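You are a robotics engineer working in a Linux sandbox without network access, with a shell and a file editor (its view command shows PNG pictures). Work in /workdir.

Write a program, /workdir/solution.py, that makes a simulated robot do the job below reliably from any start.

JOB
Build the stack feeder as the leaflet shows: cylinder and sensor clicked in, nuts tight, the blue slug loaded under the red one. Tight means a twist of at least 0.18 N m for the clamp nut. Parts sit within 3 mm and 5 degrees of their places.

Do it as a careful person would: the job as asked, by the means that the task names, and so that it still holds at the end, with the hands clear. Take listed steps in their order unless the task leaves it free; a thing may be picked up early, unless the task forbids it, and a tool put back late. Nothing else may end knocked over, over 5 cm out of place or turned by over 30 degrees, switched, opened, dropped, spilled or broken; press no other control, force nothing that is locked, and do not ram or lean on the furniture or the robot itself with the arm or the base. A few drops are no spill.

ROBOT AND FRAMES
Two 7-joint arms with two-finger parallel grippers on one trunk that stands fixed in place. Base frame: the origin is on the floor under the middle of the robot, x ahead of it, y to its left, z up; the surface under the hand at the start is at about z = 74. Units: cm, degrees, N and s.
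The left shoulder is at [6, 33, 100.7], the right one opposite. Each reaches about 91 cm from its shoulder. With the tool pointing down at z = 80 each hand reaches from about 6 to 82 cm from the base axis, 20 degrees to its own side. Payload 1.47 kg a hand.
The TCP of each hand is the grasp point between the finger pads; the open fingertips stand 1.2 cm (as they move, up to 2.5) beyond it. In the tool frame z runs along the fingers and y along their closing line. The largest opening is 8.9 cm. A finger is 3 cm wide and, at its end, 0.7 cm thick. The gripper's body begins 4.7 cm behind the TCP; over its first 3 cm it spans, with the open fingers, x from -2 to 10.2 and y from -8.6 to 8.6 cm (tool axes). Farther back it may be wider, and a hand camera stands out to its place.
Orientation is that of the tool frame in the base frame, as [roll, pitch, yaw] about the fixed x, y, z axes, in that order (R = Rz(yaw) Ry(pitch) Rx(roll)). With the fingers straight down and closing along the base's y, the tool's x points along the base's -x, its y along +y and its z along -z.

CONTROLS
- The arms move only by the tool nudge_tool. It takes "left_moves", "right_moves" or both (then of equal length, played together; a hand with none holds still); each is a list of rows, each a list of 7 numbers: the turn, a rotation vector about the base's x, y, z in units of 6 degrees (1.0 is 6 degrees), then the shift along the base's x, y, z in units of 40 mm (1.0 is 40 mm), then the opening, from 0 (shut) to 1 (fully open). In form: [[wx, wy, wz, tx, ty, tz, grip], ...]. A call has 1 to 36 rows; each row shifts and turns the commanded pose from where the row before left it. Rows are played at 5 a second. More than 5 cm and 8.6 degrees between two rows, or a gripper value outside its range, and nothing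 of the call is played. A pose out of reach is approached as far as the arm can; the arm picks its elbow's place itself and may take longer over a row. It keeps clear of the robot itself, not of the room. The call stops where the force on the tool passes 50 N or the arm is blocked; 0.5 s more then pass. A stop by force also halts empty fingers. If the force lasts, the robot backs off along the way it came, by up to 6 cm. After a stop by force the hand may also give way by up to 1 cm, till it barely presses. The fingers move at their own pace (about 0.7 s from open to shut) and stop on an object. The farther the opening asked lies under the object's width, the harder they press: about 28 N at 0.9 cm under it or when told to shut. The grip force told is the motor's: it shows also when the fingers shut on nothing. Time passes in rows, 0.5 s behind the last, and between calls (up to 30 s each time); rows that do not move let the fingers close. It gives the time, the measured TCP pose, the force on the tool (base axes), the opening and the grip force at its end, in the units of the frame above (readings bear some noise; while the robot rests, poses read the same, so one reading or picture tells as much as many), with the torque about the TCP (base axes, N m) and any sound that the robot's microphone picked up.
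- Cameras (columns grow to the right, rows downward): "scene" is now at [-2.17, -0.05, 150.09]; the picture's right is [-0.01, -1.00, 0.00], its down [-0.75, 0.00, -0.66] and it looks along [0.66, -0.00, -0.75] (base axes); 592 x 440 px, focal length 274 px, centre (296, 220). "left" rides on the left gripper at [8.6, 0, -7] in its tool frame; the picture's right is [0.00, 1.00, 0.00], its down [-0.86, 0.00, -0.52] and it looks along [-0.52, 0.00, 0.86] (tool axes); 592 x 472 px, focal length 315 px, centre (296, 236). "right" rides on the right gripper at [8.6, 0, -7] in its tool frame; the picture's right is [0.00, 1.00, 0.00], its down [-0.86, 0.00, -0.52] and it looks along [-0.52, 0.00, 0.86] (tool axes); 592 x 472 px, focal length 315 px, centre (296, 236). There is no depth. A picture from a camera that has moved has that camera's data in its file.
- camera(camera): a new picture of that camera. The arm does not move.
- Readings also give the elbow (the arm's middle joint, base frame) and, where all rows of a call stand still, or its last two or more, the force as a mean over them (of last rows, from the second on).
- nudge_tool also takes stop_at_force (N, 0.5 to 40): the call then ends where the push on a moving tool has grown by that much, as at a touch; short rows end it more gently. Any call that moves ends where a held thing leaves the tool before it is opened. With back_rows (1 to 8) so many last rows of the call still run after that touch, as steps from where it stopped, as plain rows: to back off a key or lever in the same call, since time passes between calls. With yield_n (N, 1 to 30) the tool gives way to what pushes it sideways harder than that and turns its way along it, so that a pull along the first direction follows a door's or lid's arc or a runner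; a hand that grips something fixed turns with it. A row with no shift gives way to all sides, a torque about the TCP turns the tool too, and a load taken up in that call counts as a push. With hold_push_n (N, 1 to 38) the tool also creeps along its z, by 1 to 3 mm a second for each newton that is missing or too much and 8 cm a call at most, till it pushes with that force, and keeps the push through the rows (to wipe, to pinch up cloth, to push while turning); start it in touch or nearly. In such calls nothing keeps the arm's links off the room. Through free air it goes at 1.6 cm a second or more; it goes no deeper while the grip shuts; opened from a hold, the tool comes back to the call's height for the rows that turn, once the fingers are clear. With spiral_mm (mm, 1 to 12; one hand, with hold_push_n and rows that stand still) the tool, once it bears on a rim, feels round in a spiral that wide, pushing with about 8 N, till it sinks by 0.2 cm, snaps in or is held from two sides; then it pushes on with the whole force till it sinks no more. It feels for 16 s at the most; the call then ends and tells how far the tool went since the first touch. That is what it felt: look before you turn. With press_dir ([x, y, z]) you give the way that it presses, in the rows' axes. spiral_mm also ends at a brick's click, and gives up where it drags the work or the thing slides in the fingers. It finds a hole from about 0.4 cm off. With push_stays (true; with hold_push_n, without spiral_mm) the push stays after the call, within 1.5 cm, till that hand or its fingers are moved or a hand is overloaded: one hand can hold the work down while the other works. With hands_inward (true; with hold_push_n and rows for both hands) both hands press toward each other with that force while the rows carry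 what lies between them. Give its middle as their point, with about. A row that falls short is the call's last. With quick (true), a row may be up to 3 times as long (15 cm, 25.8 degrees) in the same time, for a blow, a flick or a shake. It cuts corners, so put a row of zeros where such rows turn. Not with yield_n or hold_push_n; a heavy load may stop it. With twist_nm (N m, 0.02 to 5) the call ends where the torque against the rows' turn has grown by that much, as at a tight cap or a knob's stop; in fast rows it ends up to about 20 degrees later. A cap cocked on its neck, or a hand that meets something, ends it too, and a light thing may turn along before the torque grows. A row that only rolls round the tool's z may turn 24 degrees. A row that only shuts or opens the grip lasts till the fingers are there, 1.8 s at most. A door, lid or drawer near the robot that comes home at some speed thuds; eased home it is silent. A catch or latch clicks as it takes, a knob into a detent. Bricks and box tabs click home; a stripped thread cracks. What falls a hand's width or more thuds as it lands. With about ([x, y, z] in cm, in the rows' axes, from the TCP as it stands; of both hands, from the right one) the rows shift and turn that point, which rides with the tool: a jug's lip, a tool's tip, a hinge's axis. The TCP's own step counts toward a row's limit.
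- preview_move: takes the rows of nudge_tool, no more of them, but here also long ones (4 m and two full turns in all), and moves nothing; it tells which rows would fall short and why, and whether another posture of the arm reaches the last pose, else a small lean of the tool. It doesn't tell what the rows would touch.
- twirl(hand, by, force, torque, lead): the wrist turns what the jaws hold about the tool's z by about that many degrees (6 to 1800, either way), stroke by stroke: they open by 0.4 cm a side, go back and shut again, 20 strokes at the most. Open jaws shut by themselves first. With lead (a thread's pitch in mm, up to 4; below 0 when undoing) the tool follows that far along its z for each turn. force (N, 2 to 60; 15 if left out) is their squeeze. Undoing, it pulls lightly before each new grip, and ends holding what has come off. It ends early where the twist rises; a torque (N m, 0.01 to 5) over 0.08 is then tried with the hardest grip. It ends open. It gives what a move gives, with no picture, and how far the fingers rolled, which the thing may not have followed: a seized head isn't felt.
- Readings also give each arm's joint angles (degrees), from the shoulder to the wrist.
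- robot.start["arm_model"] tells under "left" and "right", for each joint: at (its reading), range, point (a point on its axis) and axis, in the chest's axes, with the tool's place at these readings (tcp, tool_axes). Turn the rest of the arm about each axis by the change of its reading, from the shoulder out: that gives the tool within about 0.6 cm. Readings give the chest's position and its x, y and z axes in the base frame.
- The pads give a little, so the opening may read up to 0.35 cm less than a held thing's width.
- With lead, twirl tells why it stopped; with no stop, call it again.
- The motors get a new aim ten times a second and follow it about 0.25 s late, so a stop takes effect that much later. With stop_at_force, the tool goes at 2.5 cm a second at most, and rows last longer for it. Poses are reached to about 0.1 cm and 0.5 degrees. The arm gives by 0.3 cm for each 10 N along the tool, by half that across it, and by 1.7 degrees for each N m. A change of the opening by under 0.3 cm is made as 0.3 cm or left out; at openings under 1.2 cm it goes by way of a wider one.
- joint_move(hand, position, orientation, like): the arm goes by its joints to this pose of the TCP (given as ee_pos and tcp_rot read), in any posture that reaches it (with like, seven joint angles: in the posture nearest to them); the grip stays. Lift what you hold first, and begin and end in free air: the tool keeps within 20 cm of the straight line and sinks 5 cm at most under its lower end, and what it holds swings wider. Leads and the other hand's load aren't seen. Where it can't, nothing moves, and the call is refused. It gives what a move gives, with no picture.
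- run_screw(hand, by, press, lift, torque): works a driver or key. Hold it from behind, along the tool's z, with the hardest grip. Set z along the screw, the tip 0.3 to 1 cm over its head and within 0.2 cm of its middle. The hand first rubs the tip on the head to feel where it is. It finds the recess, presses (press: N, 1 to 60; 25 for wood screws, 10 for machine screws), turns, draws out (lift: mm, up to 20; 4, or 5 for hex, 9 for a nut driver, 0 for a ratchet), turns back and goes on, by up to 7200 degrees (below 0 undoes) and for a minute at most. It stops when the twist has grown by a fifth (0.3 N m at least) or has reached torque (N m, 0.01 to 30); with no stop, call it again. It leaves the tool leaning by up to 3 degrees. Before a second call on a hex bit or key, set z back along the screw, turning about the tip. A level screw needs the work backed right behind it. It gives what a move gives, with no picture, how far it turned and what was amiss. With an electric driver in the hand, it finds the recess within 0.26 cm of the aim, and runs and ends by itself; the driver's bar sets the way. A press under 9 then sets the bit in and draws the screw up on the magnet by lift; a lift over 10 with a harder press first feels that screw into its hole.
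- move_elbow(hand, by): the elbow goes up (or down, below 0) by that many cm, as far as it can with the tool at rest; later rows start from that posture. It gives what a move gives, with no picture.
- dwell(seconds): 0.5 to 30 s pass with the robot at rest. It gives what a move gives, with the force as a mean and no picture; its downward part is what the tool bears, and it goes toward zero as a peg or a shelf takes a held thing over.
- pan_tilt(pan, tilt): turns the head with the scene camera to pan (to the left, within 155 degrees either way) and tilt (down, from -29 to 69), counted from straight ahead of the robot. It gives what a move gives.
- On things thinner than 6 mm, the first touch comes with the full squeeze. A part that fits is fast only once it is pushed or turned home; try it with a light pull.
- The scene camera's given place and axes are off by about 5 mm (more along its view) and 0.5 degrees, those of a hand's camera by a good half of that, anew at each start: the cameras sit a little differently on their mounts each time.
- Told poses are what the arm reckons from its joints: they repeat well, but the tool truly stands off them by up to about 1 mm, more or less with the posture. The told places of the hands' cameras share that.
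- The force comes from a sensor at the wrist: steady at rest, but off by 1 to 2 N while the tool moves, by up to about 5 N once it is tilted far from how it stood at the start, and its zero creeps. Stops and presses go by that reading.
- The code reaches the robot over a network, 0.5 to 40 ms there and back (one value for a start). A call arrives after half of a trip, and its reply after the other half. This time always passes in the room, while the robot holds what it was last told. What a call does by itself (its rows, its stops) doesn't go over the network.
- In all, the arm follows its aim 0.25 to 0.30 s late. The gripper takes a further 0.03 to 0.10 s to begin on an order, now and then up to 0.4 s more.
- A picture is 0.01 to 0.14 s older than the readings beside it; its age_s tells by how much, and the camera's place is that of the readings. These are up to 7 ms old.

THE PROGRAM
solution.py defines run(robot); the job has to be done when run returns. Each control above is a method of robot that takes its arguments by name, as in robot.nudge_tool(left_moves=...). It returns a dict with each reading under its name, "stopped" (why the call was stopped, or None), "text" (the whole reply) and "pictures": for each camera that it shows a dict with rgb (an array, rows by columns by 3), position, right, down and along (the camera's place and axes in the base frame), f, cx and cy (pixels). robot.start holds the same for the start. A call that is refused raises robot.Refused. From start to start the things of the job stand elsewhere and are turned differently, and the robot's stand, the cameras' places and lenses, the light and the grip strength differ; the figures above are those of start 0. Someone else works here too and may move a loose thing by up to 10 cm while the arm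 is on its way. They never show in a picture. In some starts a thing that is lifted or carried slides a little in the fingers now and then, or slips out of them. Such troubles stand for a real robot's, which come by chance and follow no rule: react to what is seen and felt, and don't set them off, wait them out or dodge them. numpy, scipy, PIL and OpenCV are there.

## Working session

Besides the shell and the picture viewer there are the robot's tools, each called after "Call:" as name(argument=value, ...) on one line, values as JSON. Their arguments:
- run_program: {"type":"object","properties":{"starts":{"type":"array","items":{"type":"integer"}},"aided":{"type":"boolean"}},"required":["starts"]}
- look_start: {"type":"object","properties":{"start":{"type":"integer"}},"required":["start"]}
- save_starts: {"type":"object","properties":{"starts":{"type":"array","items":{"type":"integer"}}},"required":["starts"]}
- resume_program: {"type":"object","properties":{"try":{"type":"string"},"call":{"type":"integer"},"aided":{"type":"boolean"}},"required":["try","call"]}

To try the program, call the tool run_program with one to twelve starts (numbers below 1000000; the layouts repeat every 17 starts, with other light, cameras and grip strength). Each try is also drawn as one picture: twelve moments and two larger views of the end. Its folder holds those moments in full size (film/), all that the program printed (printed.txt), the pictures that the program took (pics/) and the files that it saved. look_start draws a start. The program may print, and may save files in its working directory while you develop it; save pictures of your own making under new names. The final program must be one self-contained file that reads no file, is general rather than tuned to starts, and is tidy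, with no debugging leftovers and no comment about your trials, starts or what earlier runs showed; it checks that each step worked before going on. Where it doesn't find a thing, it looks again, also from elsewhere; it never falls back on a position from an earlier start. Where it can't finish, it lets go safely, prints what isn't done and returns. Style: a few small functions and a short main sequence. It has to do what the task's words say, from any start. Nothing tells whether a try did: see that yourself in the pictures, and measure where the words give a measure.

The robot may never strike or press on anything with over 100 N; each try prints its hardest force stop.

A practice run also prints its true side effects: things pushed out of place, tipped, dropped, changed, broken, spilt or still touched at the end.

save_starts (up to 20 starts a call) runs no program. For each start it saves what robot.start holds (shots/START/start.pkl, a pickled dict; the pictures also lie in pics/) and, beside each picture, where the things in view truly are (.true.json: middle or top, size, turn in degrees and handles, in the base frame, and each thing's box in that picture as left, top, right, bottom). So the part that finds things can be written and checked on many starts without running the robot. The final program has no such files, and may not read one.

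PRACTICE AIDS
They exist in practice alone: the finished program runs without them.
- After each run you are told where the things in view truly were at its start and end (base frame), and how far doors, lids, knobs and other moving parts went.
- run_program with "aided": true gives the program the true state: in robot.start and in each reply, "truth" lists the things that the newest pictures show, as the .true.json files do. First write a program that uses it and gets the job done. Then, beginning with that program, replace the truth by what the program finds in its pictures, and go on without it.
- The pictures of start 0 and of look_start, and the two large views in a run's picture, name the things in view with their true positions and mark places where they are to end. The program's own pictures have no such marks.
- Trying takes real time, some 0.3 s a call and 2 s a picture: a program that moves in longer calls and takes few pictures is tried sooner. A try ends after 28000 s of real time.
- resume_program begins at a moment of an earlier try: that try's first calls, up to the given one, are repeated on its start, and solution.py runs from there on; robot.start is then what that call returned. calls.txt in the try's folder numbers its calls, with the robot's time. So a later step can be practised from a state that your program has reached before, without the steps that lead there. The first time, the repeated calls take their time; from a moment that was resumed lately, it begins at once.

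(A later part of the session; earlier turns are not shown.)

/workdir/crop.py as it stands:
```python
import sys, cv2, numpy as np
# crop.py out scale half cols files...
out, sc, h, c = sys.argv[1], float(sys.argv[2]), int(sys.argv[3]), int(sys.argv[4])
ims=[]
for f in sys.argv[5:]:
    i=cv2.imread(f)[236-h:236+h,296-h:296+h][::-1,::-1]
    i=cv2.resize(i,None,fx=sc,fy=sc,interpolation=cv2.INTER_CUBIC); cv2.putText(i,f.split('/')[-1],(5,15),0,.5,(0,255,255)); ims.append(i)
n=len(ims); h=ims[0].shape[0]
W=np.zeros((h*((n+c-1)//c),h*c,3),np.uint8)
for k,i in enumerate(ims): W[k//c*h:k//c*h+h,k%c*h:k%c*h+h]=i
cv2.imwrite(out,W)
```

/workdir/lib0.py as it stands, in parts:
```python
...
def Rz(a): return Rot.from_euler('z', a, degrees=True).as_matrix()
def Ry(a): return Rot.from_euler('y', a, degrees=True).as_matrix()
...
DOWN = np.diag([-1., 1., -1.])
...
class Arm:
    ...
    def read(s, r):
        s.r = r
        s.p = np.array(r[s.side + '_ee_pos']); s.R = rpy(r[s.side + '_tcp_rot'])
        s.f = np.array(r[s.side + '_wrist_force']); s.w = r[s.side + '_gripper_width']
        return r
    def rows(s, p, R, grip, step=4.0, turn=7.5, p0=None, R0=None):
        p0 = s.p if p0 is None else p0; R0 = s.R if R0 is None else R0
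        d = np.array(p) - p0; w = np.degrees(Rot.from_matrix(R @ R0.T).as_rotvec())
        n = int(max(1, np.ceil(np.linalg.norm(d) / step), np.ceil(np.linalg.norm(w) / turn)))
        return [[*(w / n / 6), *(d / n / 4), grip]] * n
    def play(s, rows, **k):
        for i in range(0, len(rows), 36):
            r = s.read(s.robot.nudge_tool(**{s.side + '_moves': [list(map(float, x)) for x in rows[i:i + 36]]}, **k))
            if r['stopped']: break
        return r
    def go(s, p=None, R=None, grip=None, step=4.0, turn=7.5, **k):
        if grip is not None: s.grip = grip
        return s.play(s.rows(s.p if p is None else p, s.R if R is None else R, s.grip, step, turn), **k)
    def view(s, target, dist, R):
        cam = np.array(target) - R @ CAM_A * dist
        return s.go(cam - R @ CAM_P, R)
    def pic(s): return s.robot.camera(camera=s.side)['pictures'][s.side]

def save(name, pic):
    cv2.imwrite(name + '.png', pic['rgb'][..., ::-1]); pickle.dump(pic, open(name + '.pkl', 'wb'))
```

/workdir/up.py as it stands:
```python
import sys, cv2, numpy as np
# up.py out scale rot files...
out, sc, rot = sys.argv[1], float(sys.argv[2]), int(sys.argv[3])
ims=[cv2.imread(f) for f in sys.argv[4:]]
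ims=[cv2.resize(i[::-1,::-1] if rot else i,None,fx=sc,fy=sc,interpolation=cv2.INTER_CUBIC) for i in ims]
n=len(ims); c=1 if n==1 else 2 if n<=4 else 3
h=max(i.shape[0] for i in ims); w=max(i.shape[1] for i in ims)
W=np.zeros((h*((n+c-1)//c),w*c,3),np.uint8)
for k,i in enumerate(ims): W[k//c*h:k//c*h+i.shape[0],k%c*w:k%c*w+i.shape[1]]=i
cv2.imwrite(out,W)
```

View /workdir/v/a.png

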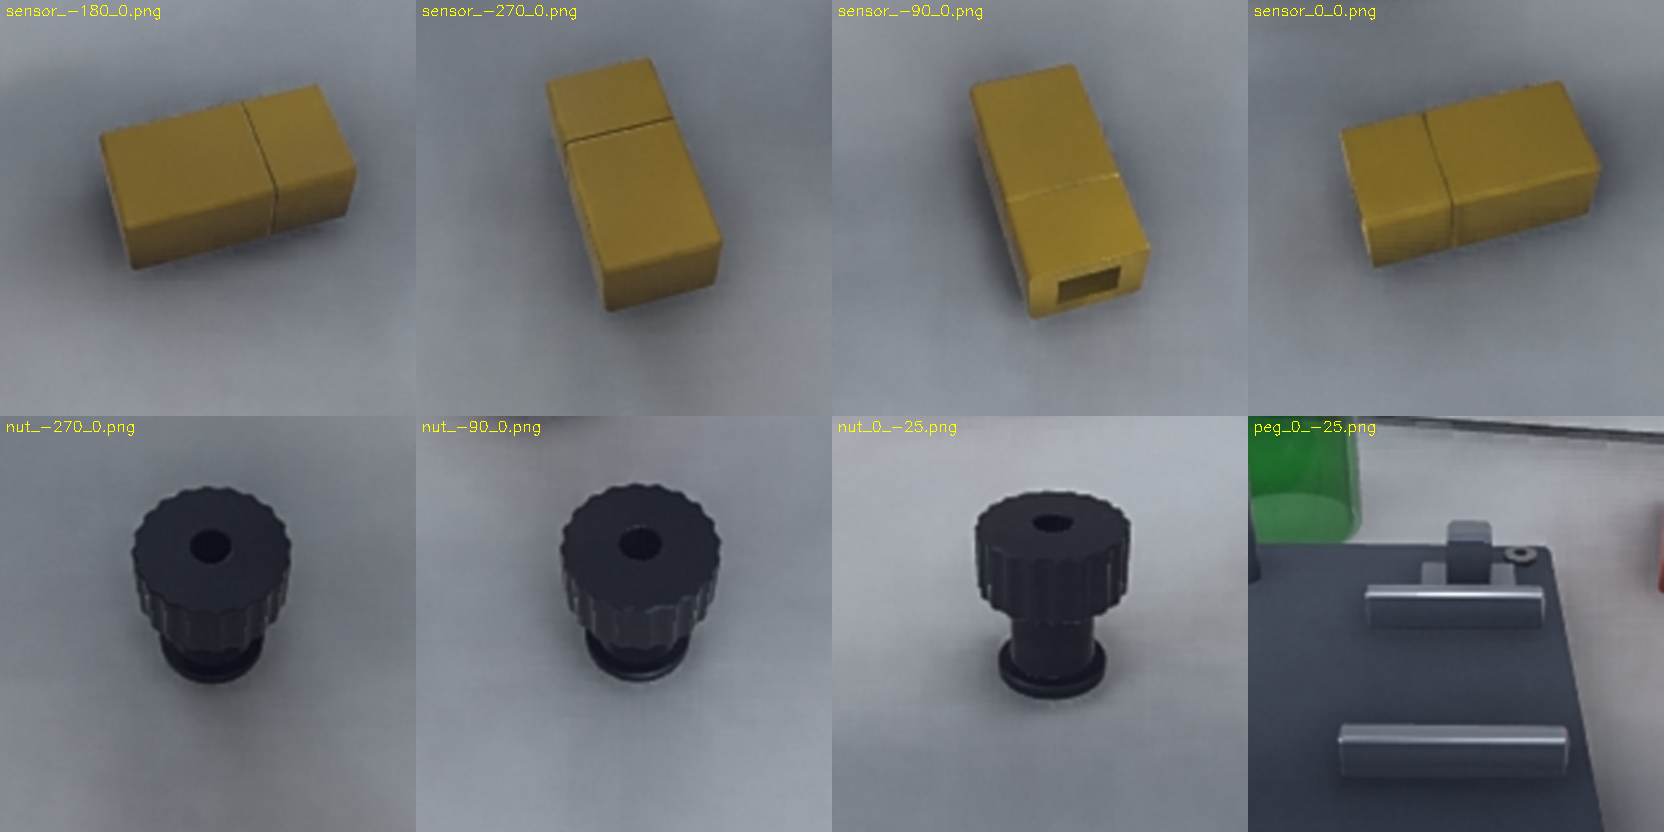

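View /workdir/v/b.png

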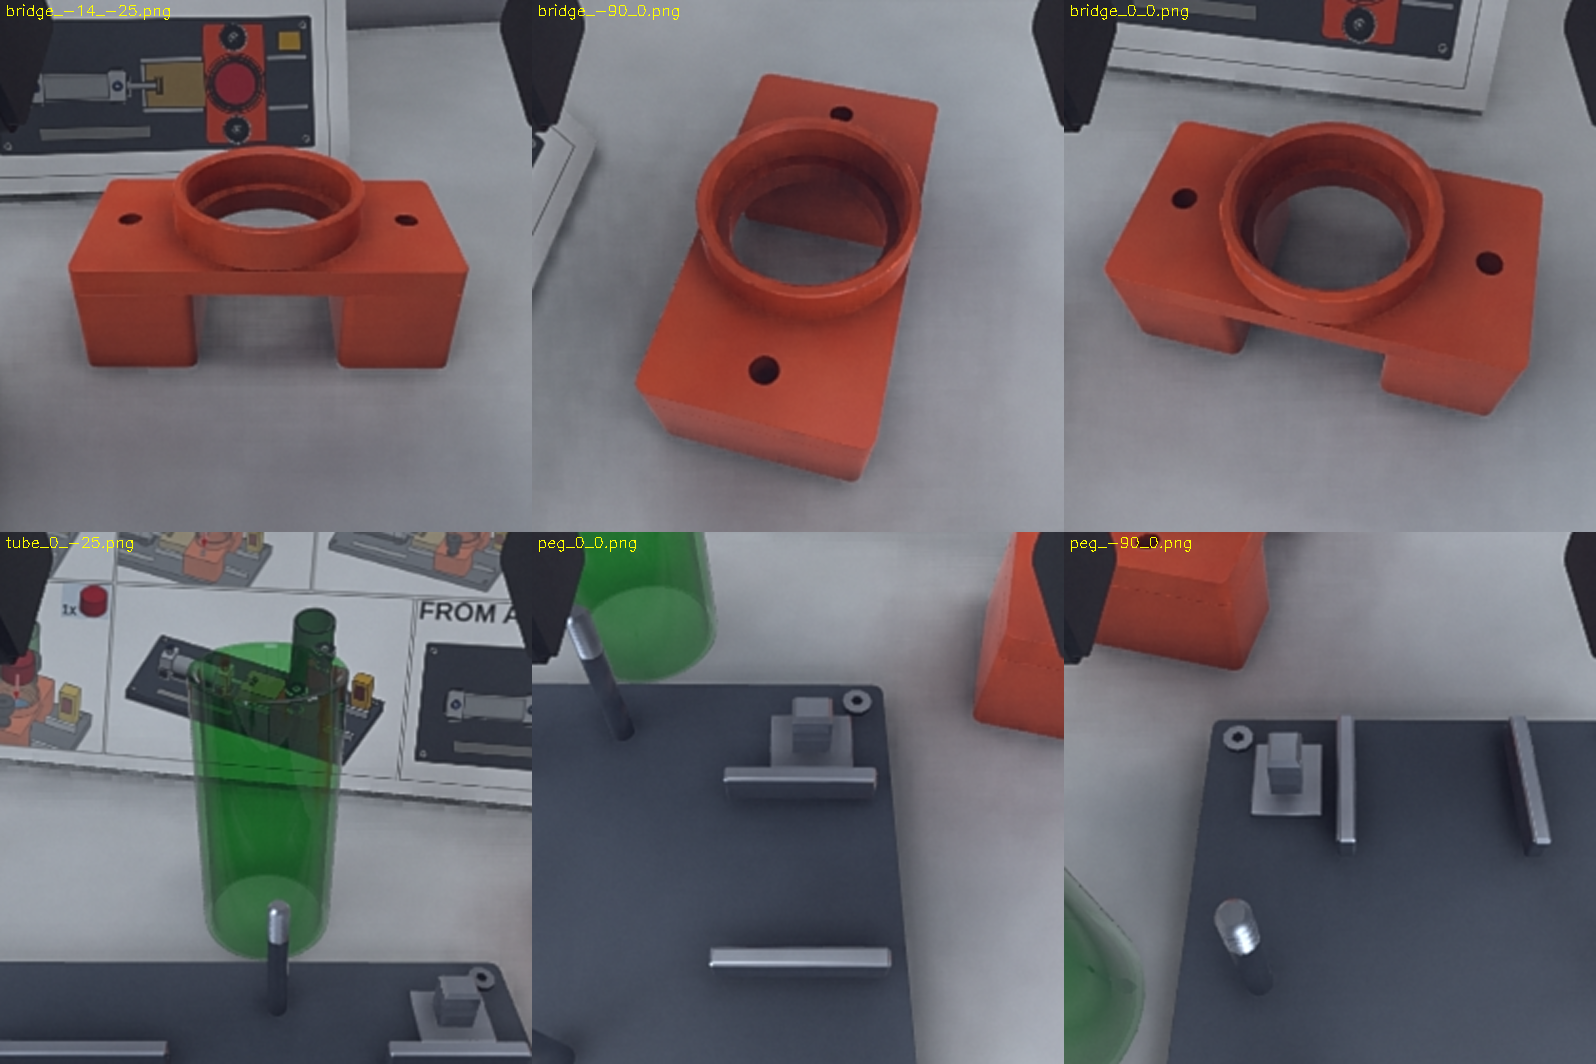

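View /workdir/v/c.png

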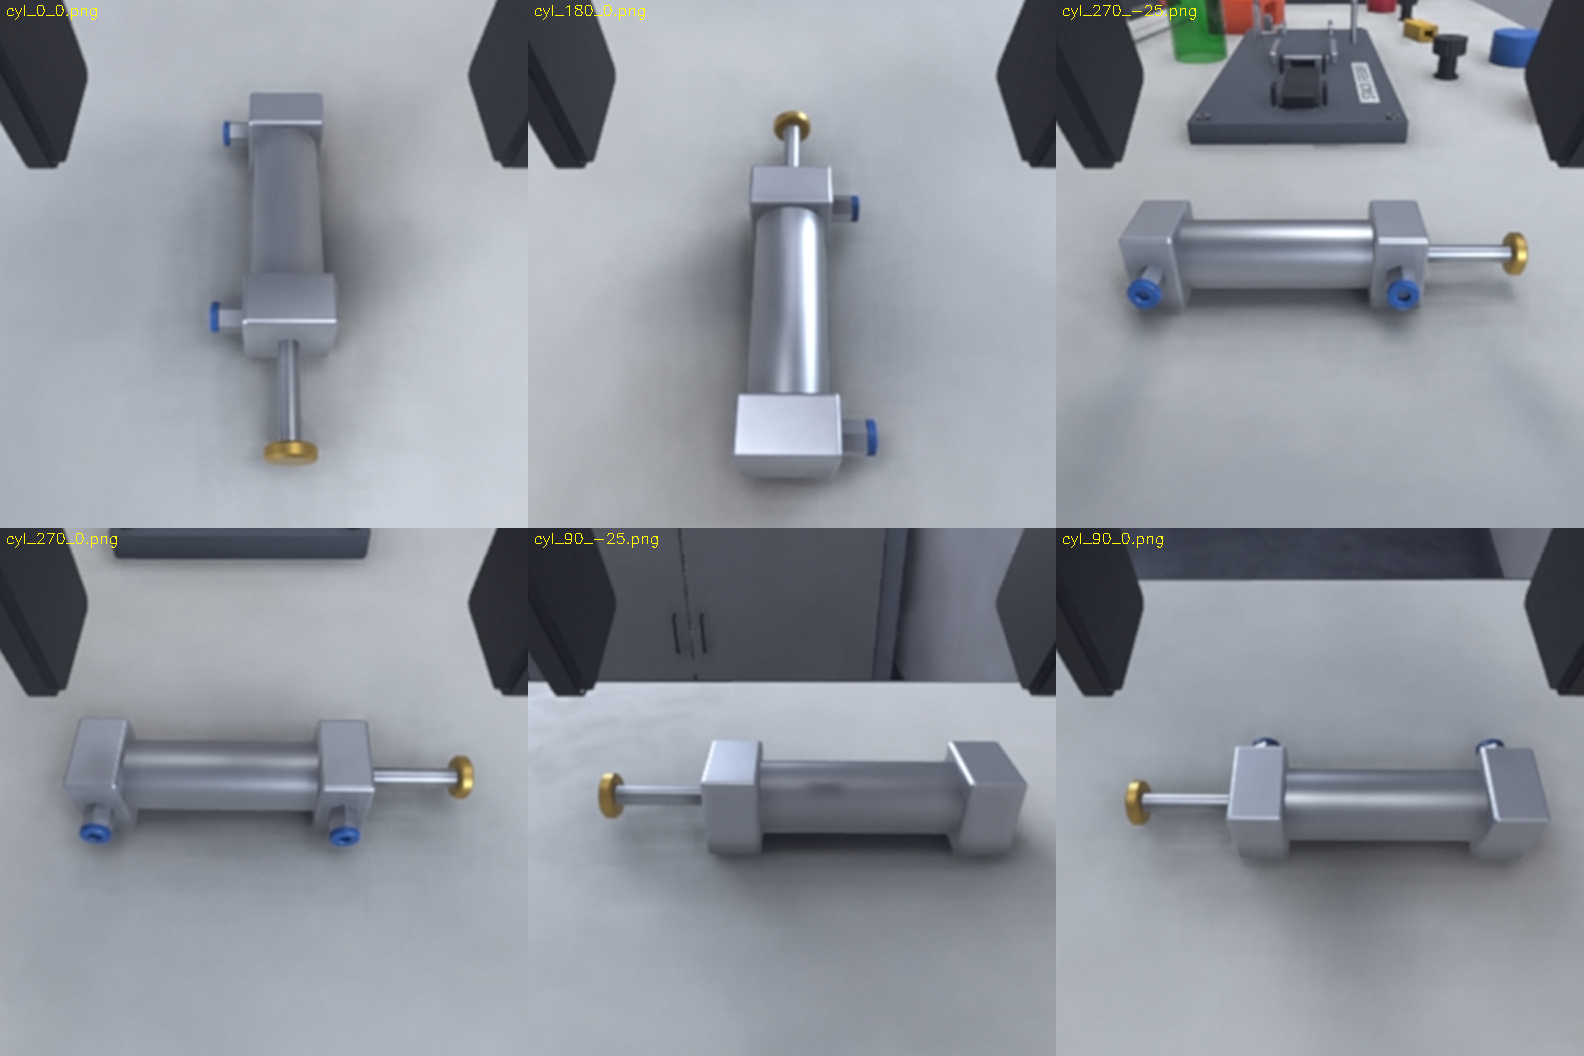

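```bash
cd /workdir; D=runs/003_start0; python3 crop.py v/a.png 1.7 160 3 $D/clipL*.png $D/studs_0_-25.png $D/pusher_-270_0.png; python3 - <<'EOF'
import pickle,numpy as np,cv2
ims=[]
for s in range(17):
    d=pickle.load(open(f'shots/{s}/start.pkl','rb'))
    p=d['pictures']['scene']
    xs=np.arange(105,25,-.25); ys=np.arange(60,-60,-.25)
    X,Y=np.meshgrid(xs,ys,indexing='ij')
    P=np.stack([X,Y,np.full_like(X,74.8)],-1)-p['position']
    z=P@p['along']; u=P@p['right']/z*p['f']+p['cx']-.5; v=P@p['down']/z*p['f']+p['cy']-.5
    im=cv2.remap(p['rgb'],u.astype('f4'),v.astype('f4'),cv2.INTER_CUBIC)[...,::-1].copy()
    for sy in (33,-33): cv2.circle(im,(int((60-sy)*4),int((105-6)*4)),int(71.5*4),(0,255,255),1)
    cv2.putText(im,str(s),(5,20),0,.7,(0,255,255),2)
    ims.append(im)
h,w=ims[0].shape[:2]
W=np.zeros((h*5,w*4,3),np.uint8)
for k,i in enumerate(ims): W[k//4*h:k//4*h+h,k%4*w:k%4*w+w]=i
cv2.imwrite('v/b.png',W)
EOF
```

```text
(no output)
```

View /workdir/v/a.png

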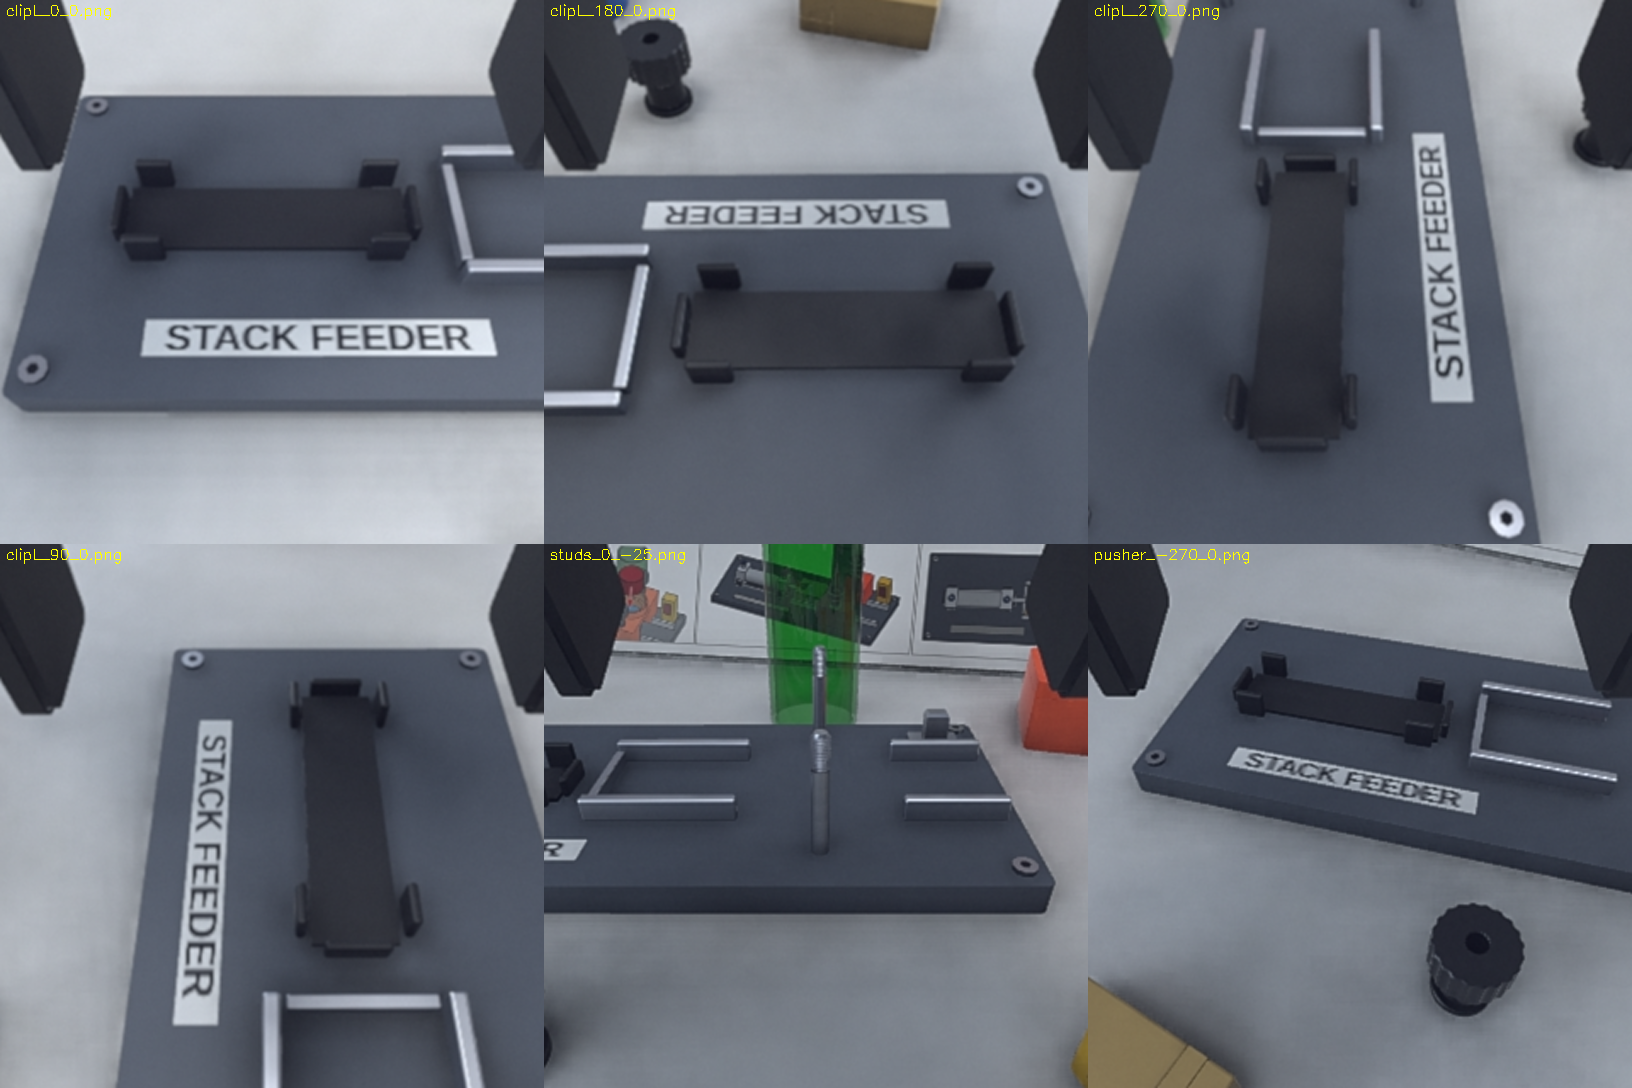

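View /workdir/v/b.png

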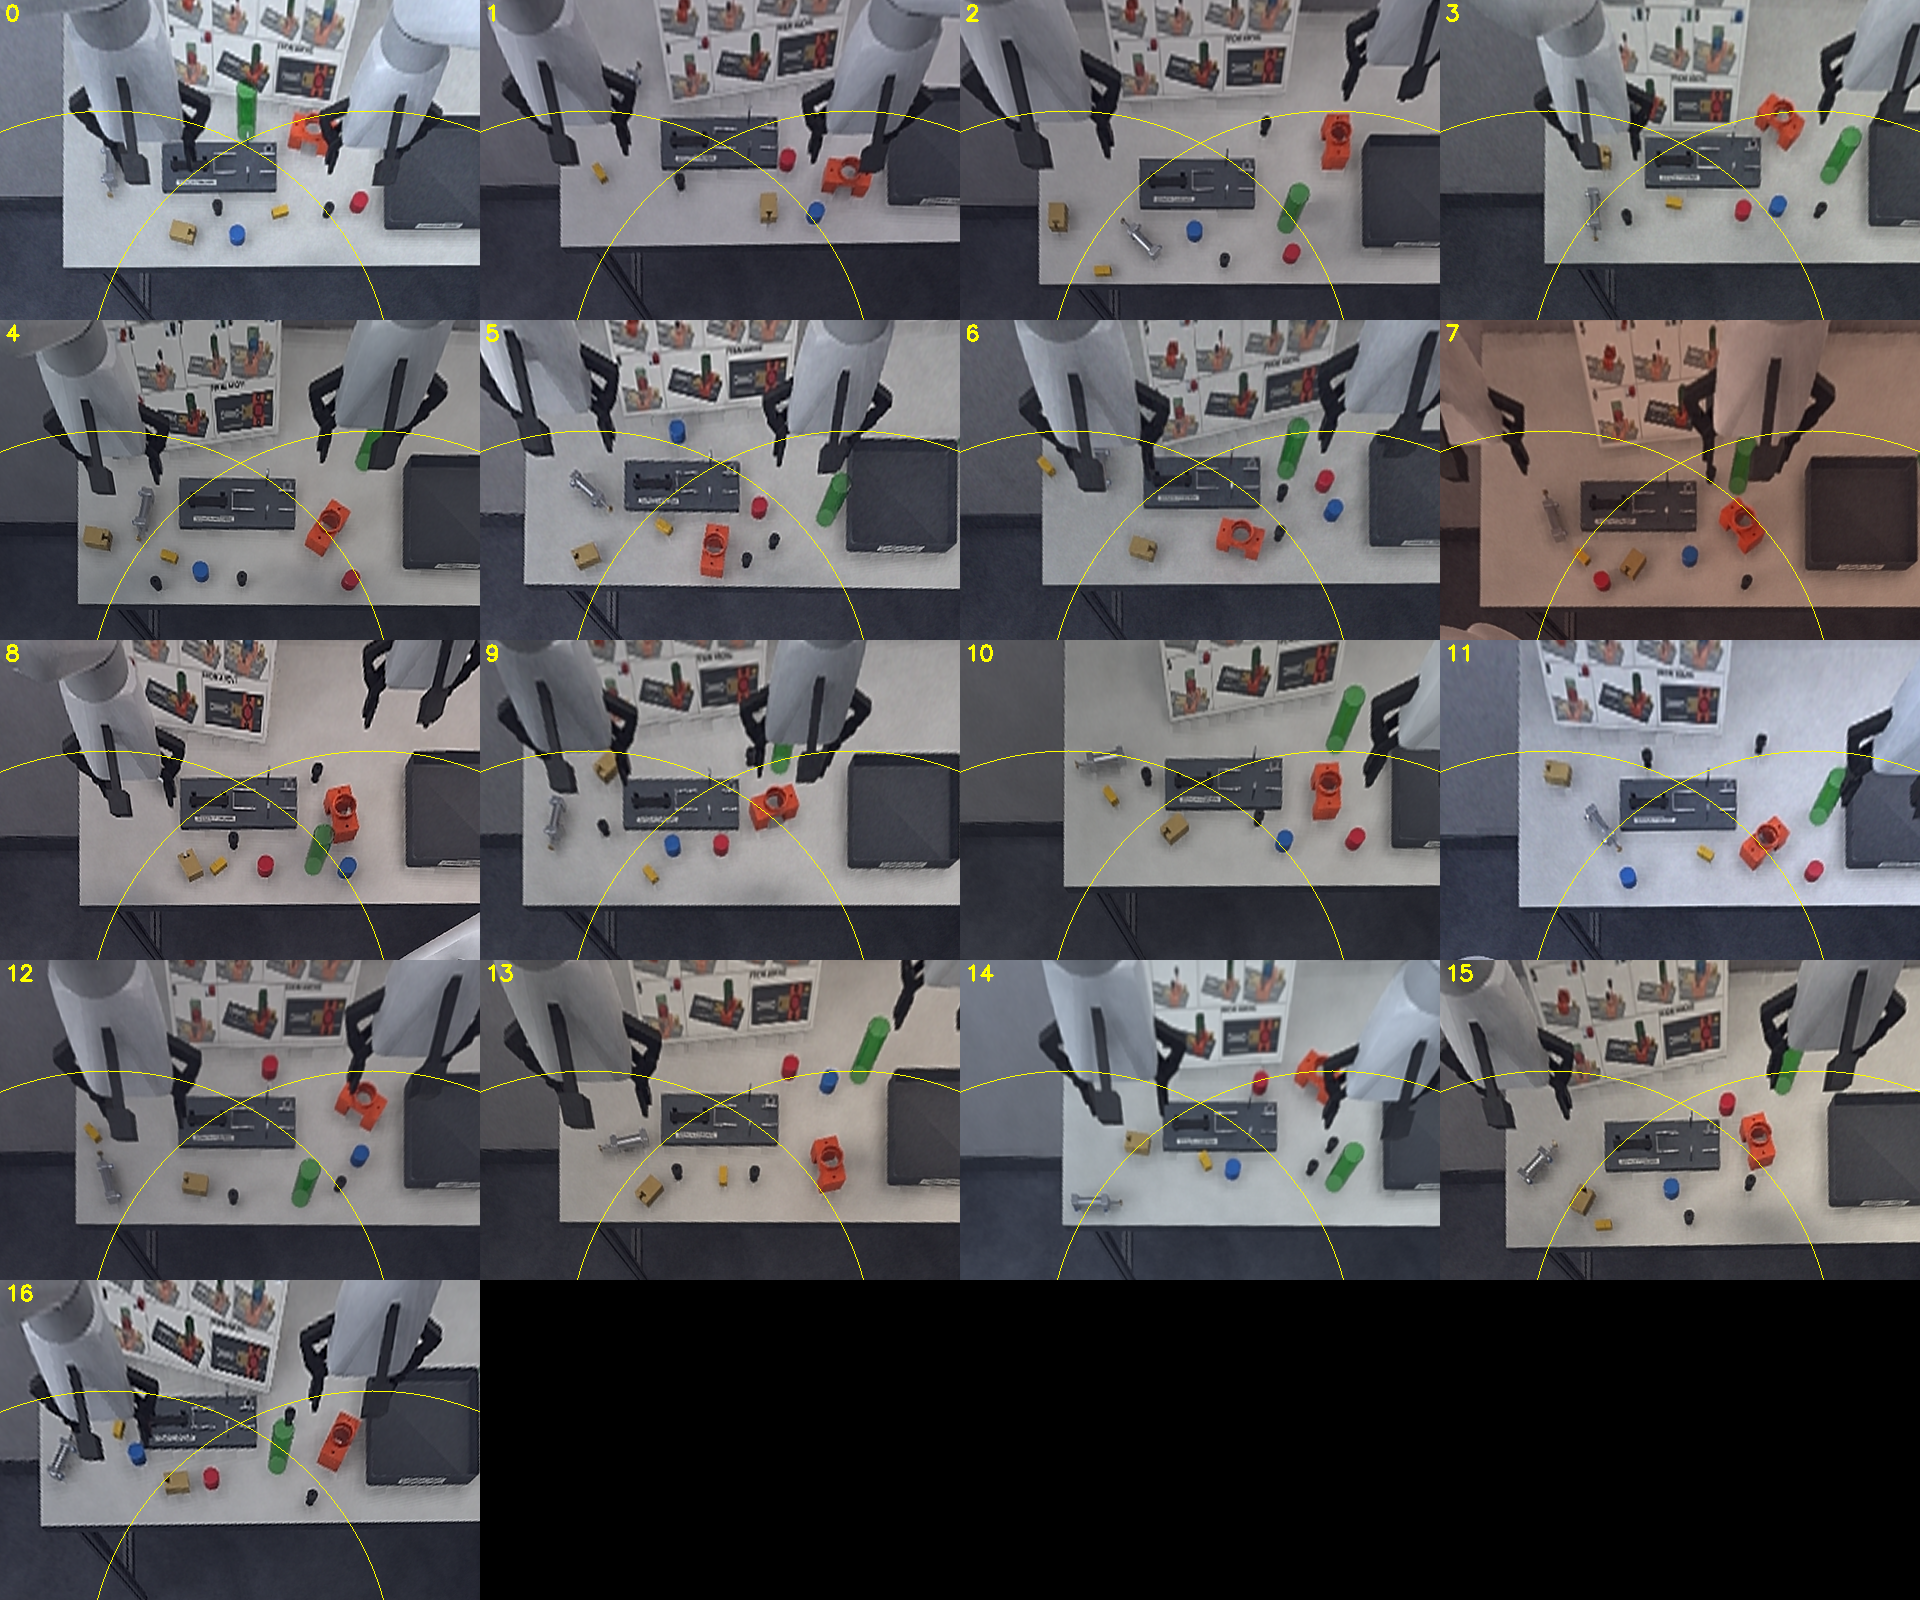

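```bash
cd /workdir; cat lib0.py > solution.py; cat >> solution.py <<'EOF'

def turn_to(A, yaw):
    cur = getattr(A, 'yaw', 0)
    n = int(np.ceil(abs(yaw - cur) / 7.5))
    if n: A.play([[0, 0, (yaw - cur) / n / 6, 0, 0, 0, A.grip]] * n)
    A.yaw = yaw

def snap(A, name):
    r = A.robot.camera(camera=A.side); p = r['pictures'][A.side]
    p['r'] = {k: v for k, v in r.items() if k != 'pictures'}; save(name, p)

def orbit(A, name, c, yaws, dist=17, tilt=0):
    for y in yaws:
        A.go([c[0] - 3, c[1], 92], Rz(getattr(A, 'yaw', 0)) @ DOWN)
        turn_to(A, y)
        r = A.robot.move_elbow(hand=A.side, by=10); A.read(r)
        r = A.view(c, dist, Rz(y) @ Ry(tilt) @ DOWN)
        print(name, y, A.p, r['t'], r[A.side + '_joint angles'], r[A.side + '_elbow'], [l for l in r['text'].split('\n') if 'reach' in l])
        snap(A, '%s_%d_%d' % (name, y, tilt))

def run(robot):
    L, R = Arm(robot, 'left'), Arm(robot, 'right')
    R.go([35, -45, 105])
    orbit(L, 'pusher', [47.7, 14.4, 75.1], [0, 90, 180, 270], 15)
    orbit(L, 'pusher', [47.7, 14.4, 75.1], [75], 16, -25)
    orbit(L, 'slug', [46.8, .7, 75.2], [0], 15)
    L.go([48, 27, 80], DOWN)
    for g in (1, .8, .6, .45, .3, .15, 0):
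        L.go([48, 27, 79], DOWN, grip=g); L.play([[0, 0, 0, 0, 0, 0, g]] * 4)
        snap(L, 'fingers_%d' % (g * 100))
        L.go([48, 27, 77.2])
        r = L.go([48, 27, 74.5], step=.1, stop_at_force=3)
        print('touch', g, L.w, L.p, L.f, r['stopped'], r['t'])
    print(r['text'])
    L.go([48, 27, 95]); L.go([50, 12, 100], grip=1)
    R.go([50, -24, 104], Rz(90) @ Ry(-58.8) @ DOWN if 0 else None)
    R.go([50, -12, 108], Rz(-270 + 360) @ Ry(-58.8) @ DOWN)
    print(R.p, R.r['text'])
    snap(R, 'hand_side')
    turn_to(L, 90)
    for g in (1, .6, .3, 0):
        L.play([[0, 0, 0, 0, 0, 0, g]] * 5); snap(R, 'hand_front_%d' % (g * 100))
    for s, p in (('left', L.p), ('right', R.p)):
        pass
    r = robot.preview_move(left_moves=L.rows([90, 20, 83], L.R, 1, step=2)); print(r['text'])
    print(r.keys())
EOF
```

```text
(no output)
```

Call:
run_program(starts=[0], aided=true)

```text
start 0: the program ran to its end; ended at 108 s after 81 calls; force stops 0; side effects: none; picture: runs/004_start0/film.png
truly, at the start (base frame, cm): feed pusher middle [47.7, 14.4, 75.1], turned 74.0 degrees; tube bridge middle [71.5, -18.1, 76.3], turned 166.0 degrees; stack tube middle [73.9, -1.7, 79.0], turned 131.0 degrees; test slug middle [46.8, 0.7, 75.2], turned -3.0 degrees; test slug middle [54.9, -29.9, 75.2], turned 12.0 degrees; feed cylinder middle [63.0, 33.1, 75.3], turned 179.0 degrees; light sensor middle [53.0, -10.1, 74.8], turned 16.0 degrees; clamp nut middle [52.7, -22.0, 75.5], turned 2.0 degrees; clamp nut middle [53.5, 5.6, 75.5], turned 64.0 degrees; camera tray middle [61.5, -49.5, 75.7], turned -90.0 degrees
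truly, at the end (base frame, cm): feed pusher middle [47.7, 14.4, 75.1], turned 74.0 degrees; tube bridge middle [71.5, -18.1, 76.3], turned 166.0 degrees; stack tube middle [73.9, -1.7, 79.0], turned 131.0 degrees; test slug middle [46.8, 0.7, 75.2], turned -3.0 degrees; test slug middle [54.9, -29.9, 75.2], turned 12.0 degrees; feed cylinder middle [63.0, 33.1, 75.3], turned 179.0 degrees; light sensor middle [53.0, -10.1, 74.8], turned 16.0 degrees; clamp nut middle [52.7, -22.0, 75.5], turned 2.0 degrees; clamp nut middle [53.5, 5.6, 75.5], turned 64.0 degrees
hanged by as much as was asked; the commanded pose now lies on the row's line, as far along as the tool got 82.8
touch 0 0.0 [48.03 27.   76.43] [0.  0.2 0.3] stopped in row 9 (left hand): the force on the tool changed by as much as was asked; the commanded pose now lies on the row's line, as far along as the tool got 88.7
t: 88.7
left_ee_pos: [48.03, 27.0, 76.43]
left_tcp_rot: [-179.8, 0.0, 179.9]
left_wrist_force: [0.0, 0.2, 0.3]
left_moment: [-0.03, 0.0, 0.01]
left_gripper_width: 0.0
left_finger_force: 22.4
left_joint angles: [16.1, 14.0, -7.7, 138.6, 4.5, 27.6, -175.4]
left_elbow: [17.89, 30.3, 127.9]
right_ee_pos: [35.06, -44.9, 104.99]
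right_tcp_rot: [180.0, 0.1, 180.0]
right_wrist_force: [-0.3, 0.1, 0.1]
right_moment: [0.0, -0.04, 0.0]
right_gripper_width: 8.88
right_finger_force: 0.0
right_joint angles: [55.0, -60.7, -45.8, 129.2, -39.4, 99.2, -159.3]
right_elbow: [-4.5, -54.6, 118.19]
left joints allow a turn about the tool's z of: [0.0, -360.0]
chest position: [0.01, -0.02, 100.72]
chest axes: [[1.0, 0.0, 0.0], [0.0, 1.0, 0.0], [0.0, 0.0, 1.0]]
head pan, tilt: [-0.3, 48.9]
stopped in row 9 (left hand): the force on the tool changed by as much as was asked; the commanded pose now lies on the row's line, as far along as the tool got
[ 49.89 -15.14 106.89] t: 97.3
left_ee_pos: [50.01, 11.99, 100.04]
left_tcp_rot: [-179.8, 0.0, 179.7]
left_wrist_force: [0.1, 0.2, 0.2]
left_moment: [-0.03, 0.02, 0.0]
left_gripper_width: 8.88
left_finger_force: 0.1
left_joint angles: [23.8, 2.2, 1.7, 108.8, 0.1, 68.8, -154.9]
left_elbow: [11.8, 30.31, 129.8]
right_ee_pos: [49.89, -15.14, 106.89]
right_tcp_rot: [166.8, 44.1, -121.8]
right_wrist_force: [0.0, -2.0, -1.4]
right_moment: [0.36, -0.04, -0.01]
right_gripper_width: 8.88
right_finger_force: 0.1
right_joint angles: [131.0, -115.8, -42.1, 123.0, -79.6, 98.1, -175.5]
right_elbow: [27.09, -51.91, 91.49]
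right hand out of reach, approached as far as the arm can: row 11 (row 11: joint 2, 7 at its end (1 is at the shoulder); short by 0.5 cm and 5.0 degrees)
right joints allow a turn about the tool's z of: [360.0, 0.0]
chest position: [0.02, -0.01, 100.72]
chest axes: [[1.0, 0.0001, 0.0], [-0.0001, 1.0, -0.0001], [0.0, 0.0001, 1.0]]
head pan, tilt: [-0.3, 48.9]
left hand would fall short: row 15, 16, 17, 18, 19, 20, 21, 22, 23 (row 15: the arm is stretched; short by 0.7 cm and 0.0 degrees; no clear posture reaches the last pose from here)
dict_keys(['stopped', 'text', 'left hand would fall short', 'truth', 'pictures'])
```

```bash
cd /workdir; D=runs/004_start0; cut -c1-150 $D/printed.txt | head -13; python3 crop.py v/a.png 2.2 110 3 $D/pusher*.png $D/slug*.png; python3 up.py v/b.png 1 1 $D/hand*.png $D/fingers_30.png; cat $D/calls.txt | head -24 | tr '\n' ';'
```

```text
pusher 0 [48.56 14.39 80.97] 6.5 [52.5, 15.2, -29.0, 128.8, 11.8, 38.6, -165.0] [15.39, 24.89, 127.8] []
pusher 90 [47.74 15.18 80.88] 12.8 [52.1, 13.4, -29.1, 131.3, 11.0, 37.6, -75.1] [14.91, 25.73, 128.1] []
pusher 180 [46.84 14.47 80.93] 19.2 [49.2, 12.0, -24.7, 132.3, 8.4, 37.2, 18.2] [14.7, 26.3, 128.39] []
pusher 270 [47.72 13.63 80.97] 25.5 [46.1, 13.6, -21.3, 129.8, 8.2, 38.1, 109.0] [15.4, 25.9, 128.01] []
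pusher 75 [46.98 11.96 81.24] 34.9 [55.5, 19.3, -19.8, 122.0, -21.9, 51.1, -53.5] [15.61, 22.2, 126.7] []
slug 0 [47.6   0.71 80.96] 41.1 [45.5, 23.1, -8.2, 114.6, 5.0, 42.7, -145.7] [17.89, 21.89, 125.61] []
touch 1 8.88 [48.07 26.94 75.26] [ 0.  -0.3  0.3] stopped in row 22 (left hand): the force on the tool changed by as much as was asked; the commanded 
touch 0.8 7.08 [48.03 26.98 75.85] [-0.4  0.2  0.6] stopped in row 15 (left hand): the force on the tool changed by as much as was asked; the commande
touch 0.6 5.27 [48.04 26.99 76.25] [0.1 0.5 0.7] stopped in row 12 (left hand): the force on the tool changed by as much as was asked; the commanded p
touch 0.45 3.99 [48.03 27.01 76.42] [-0.1  0.1  0.6] stopped in row 10 (left hand): the force on the tool changed by as much as was asked; the command
touch 0.3 2.69 [47.98 26.99 76.52] [-0.3  0.   0.3] stopped in row 10 (left hand): the force on the tool changed by as much as was asked; the commande
touch 0.15 1.28 [48.04 27.   76.52] [-0.2  0.1  0.5] stopped in row 9 (left hand): the force on the tool changed by as much as was asked; the commande
touch 0 0.0 [48.03 27.   76.43] [0.  0.2 0.3] stopped in row 9 (left hand): the force on the tool changed by as much as was asked; the commanded pose 
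1 2.8 s nudge_tool;2 4.4 s nudge_tool;3 5.3 s move_elbow;4 6.5 s nudge_tool;5 6.5 s camera;6 7.7 s nudge_tool;7 10.7 s nudge_tool;8 11.6 s move_elbow;9 12.8 s nudge_tool;10 12.8 s camera;11 14.0 s nudge_tool;12 17.0 s nudge_tool;13 17.9 s move_elbow;14 19.2 s nudge_tool;15 19.2 s camera;16 20.4 s nudge_tool;17 23.4 s nudge_tool;18 24.3 s move_elbow;19 25.5 s nudge_tool;20 25.5 s camera;21 26.7 s nudge_tool;22 32.5 s nudge_tool;23 33.4 s move_elbow;24 34.9 s nudge_tool;
```

View /workdir/v/a.png

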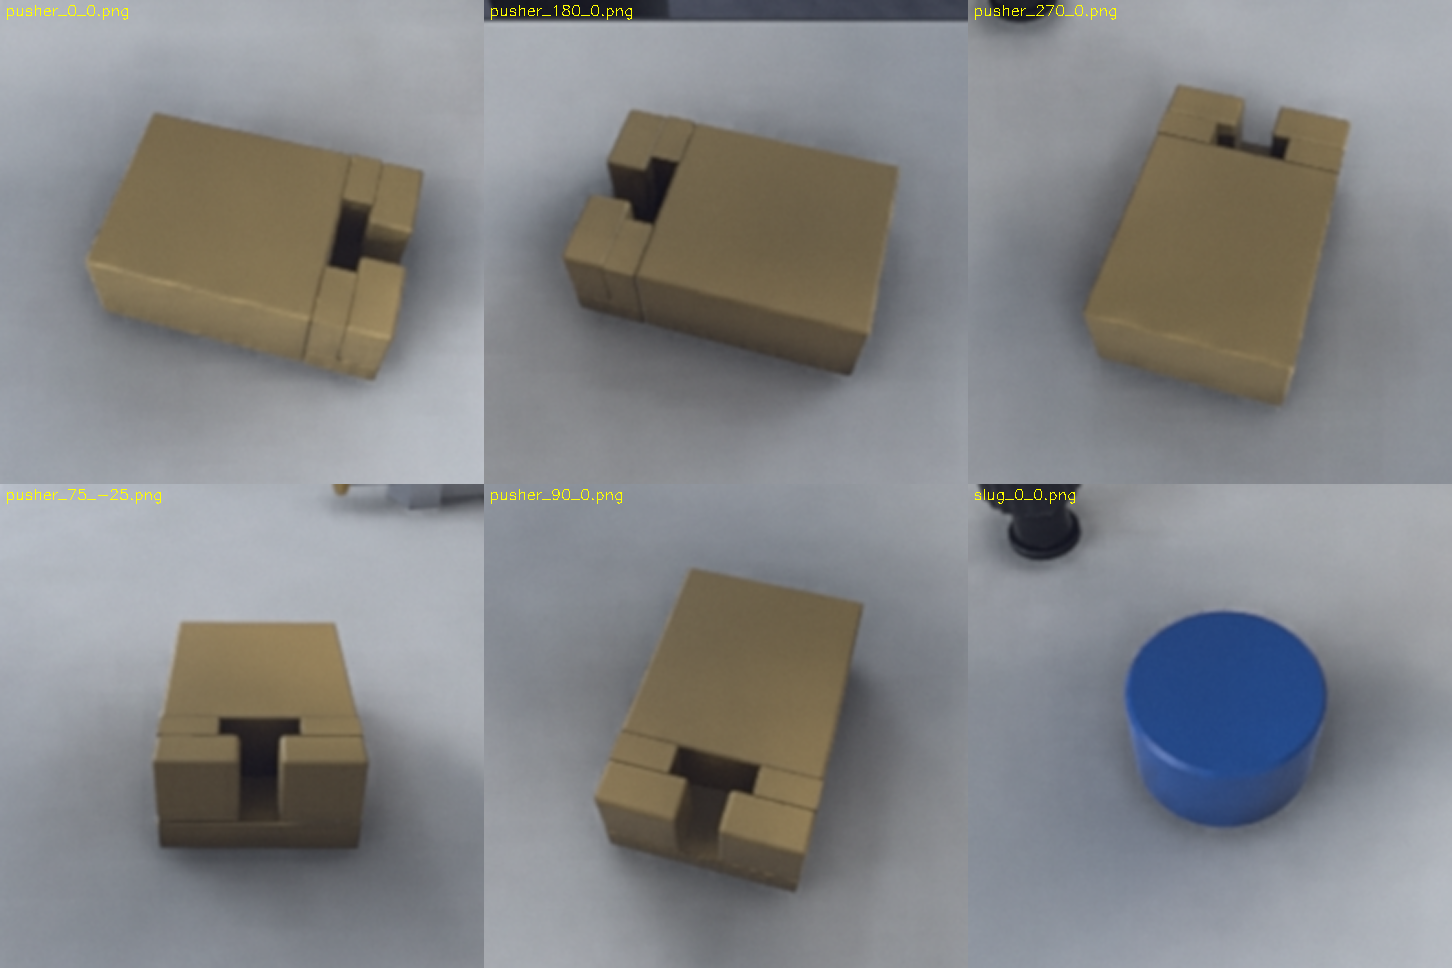

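View /workdir/v/b.png

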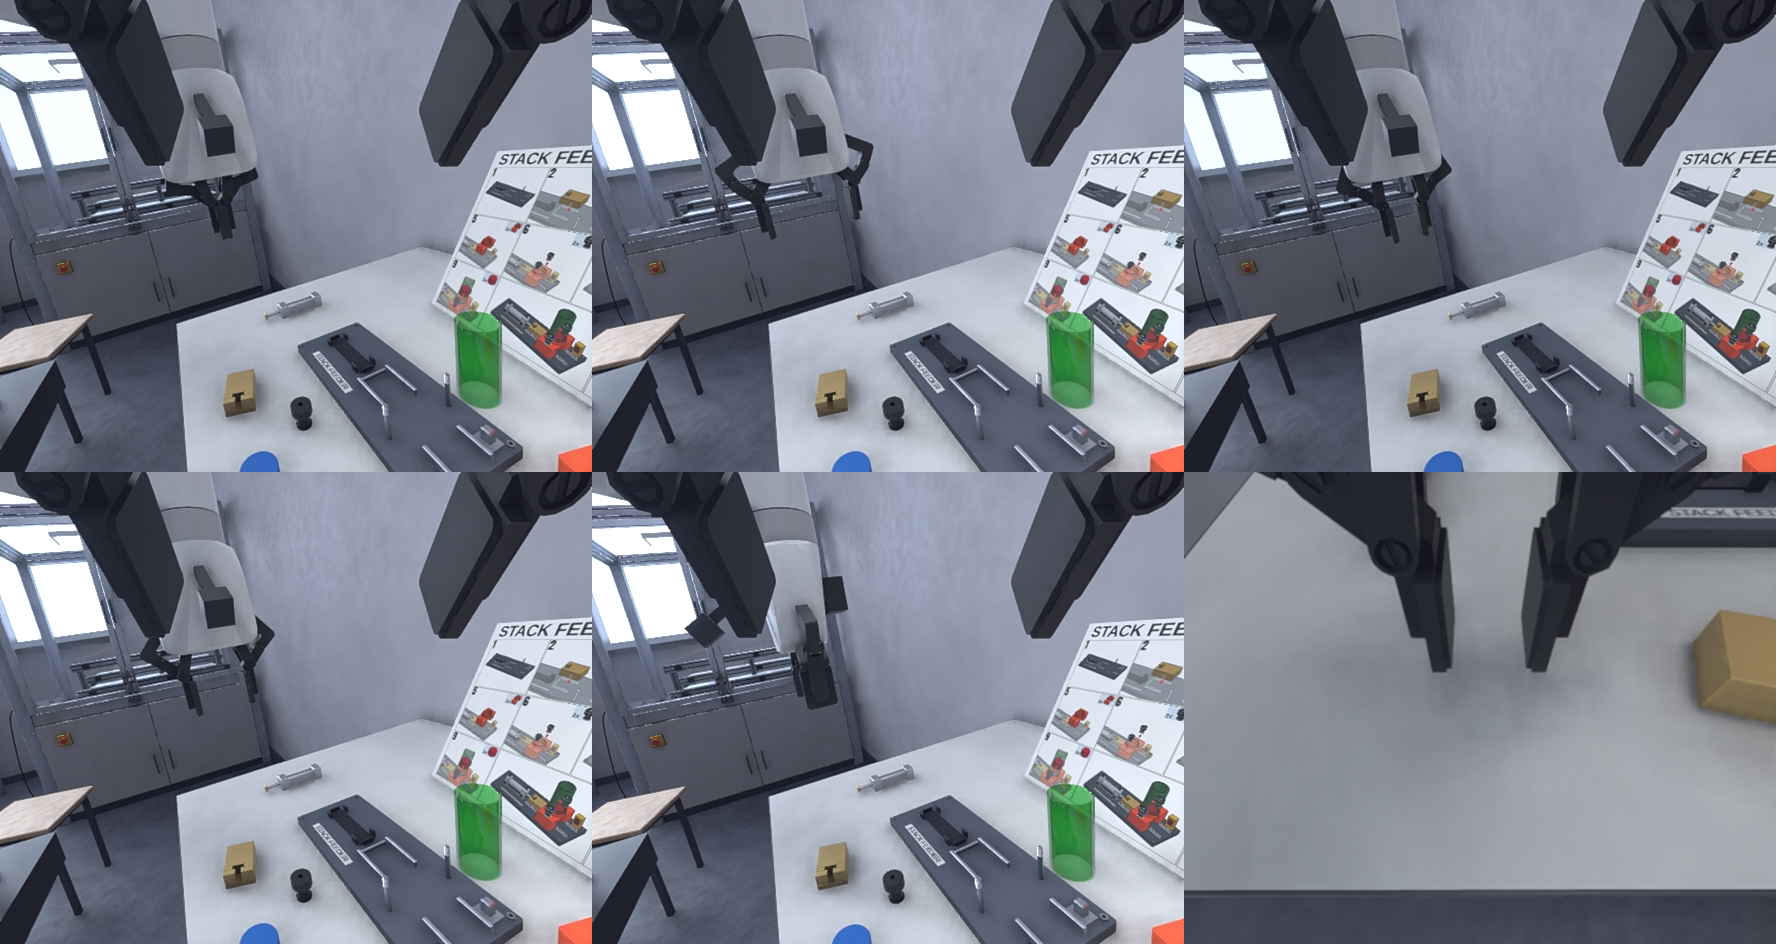

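```bash
cd /workdir; cat > rect.py <<'EOF'
import pickle,numpy as np,cv2
def rect(p,x0,x1,y0,y1,z,s,grid=True):
    xs=x1-(np.arange(int((x1-x0)*s))+.5)/s; ys=y1-(np.arange(int((y1-y0)*s))+.5)/s
    X,Y=np.meshgrid(xs,ys,indexing='ij')
    P=np.stack([X,Y,np.full_like(X,z)],-1)-p['position']
    d=P@p['along']; u=P@p['right']/d*p['f']+p['cx']-.5; v=P@p['down']/d*p['f']+p['cy']-.5
    im=cv2.remap(p['rgb'],u.astype('f4'),v.astype('f4'),cv2.INTER_CUBIC)[...,::-1].copy()
    im=(255*(im/255.)**.7).astype('u1')
    if grid:
        for x in range(int(x0)+1,int(x1)+1):
            cv2.putText(im,str(x),(0,int((x1-x)*s)+4),0,.4,(0,255,255))
            for y in range(int(y0)+1,int(y1)+1): cv2.circle(im,(int((y1-y)*s),int((x1-x)*s)),1,(0,255,255),-1)
        for y in range(int(y0)+1,int(y1)+1): cv2.putText(im,str(y),(int((y1-y)*s)-8,12),0,.4,(0,255,255))
    return im
def ld(f): return pickle.load(open(f,'rb'))
EOF
python3 - <<'EOF'
from rect import *
a=rect(ld('runs/003_start0/studs_0_0.pkl'),55,71,-11,21,75.2,50)
b=rect(ld('runs/003_start0/studs_-180_0.pkl'),55,71,-11,21,75.2,50)
cv2.imwrite('v/a.png',np.vstack([a,b]))
EOF
```

```text
(no output)
```

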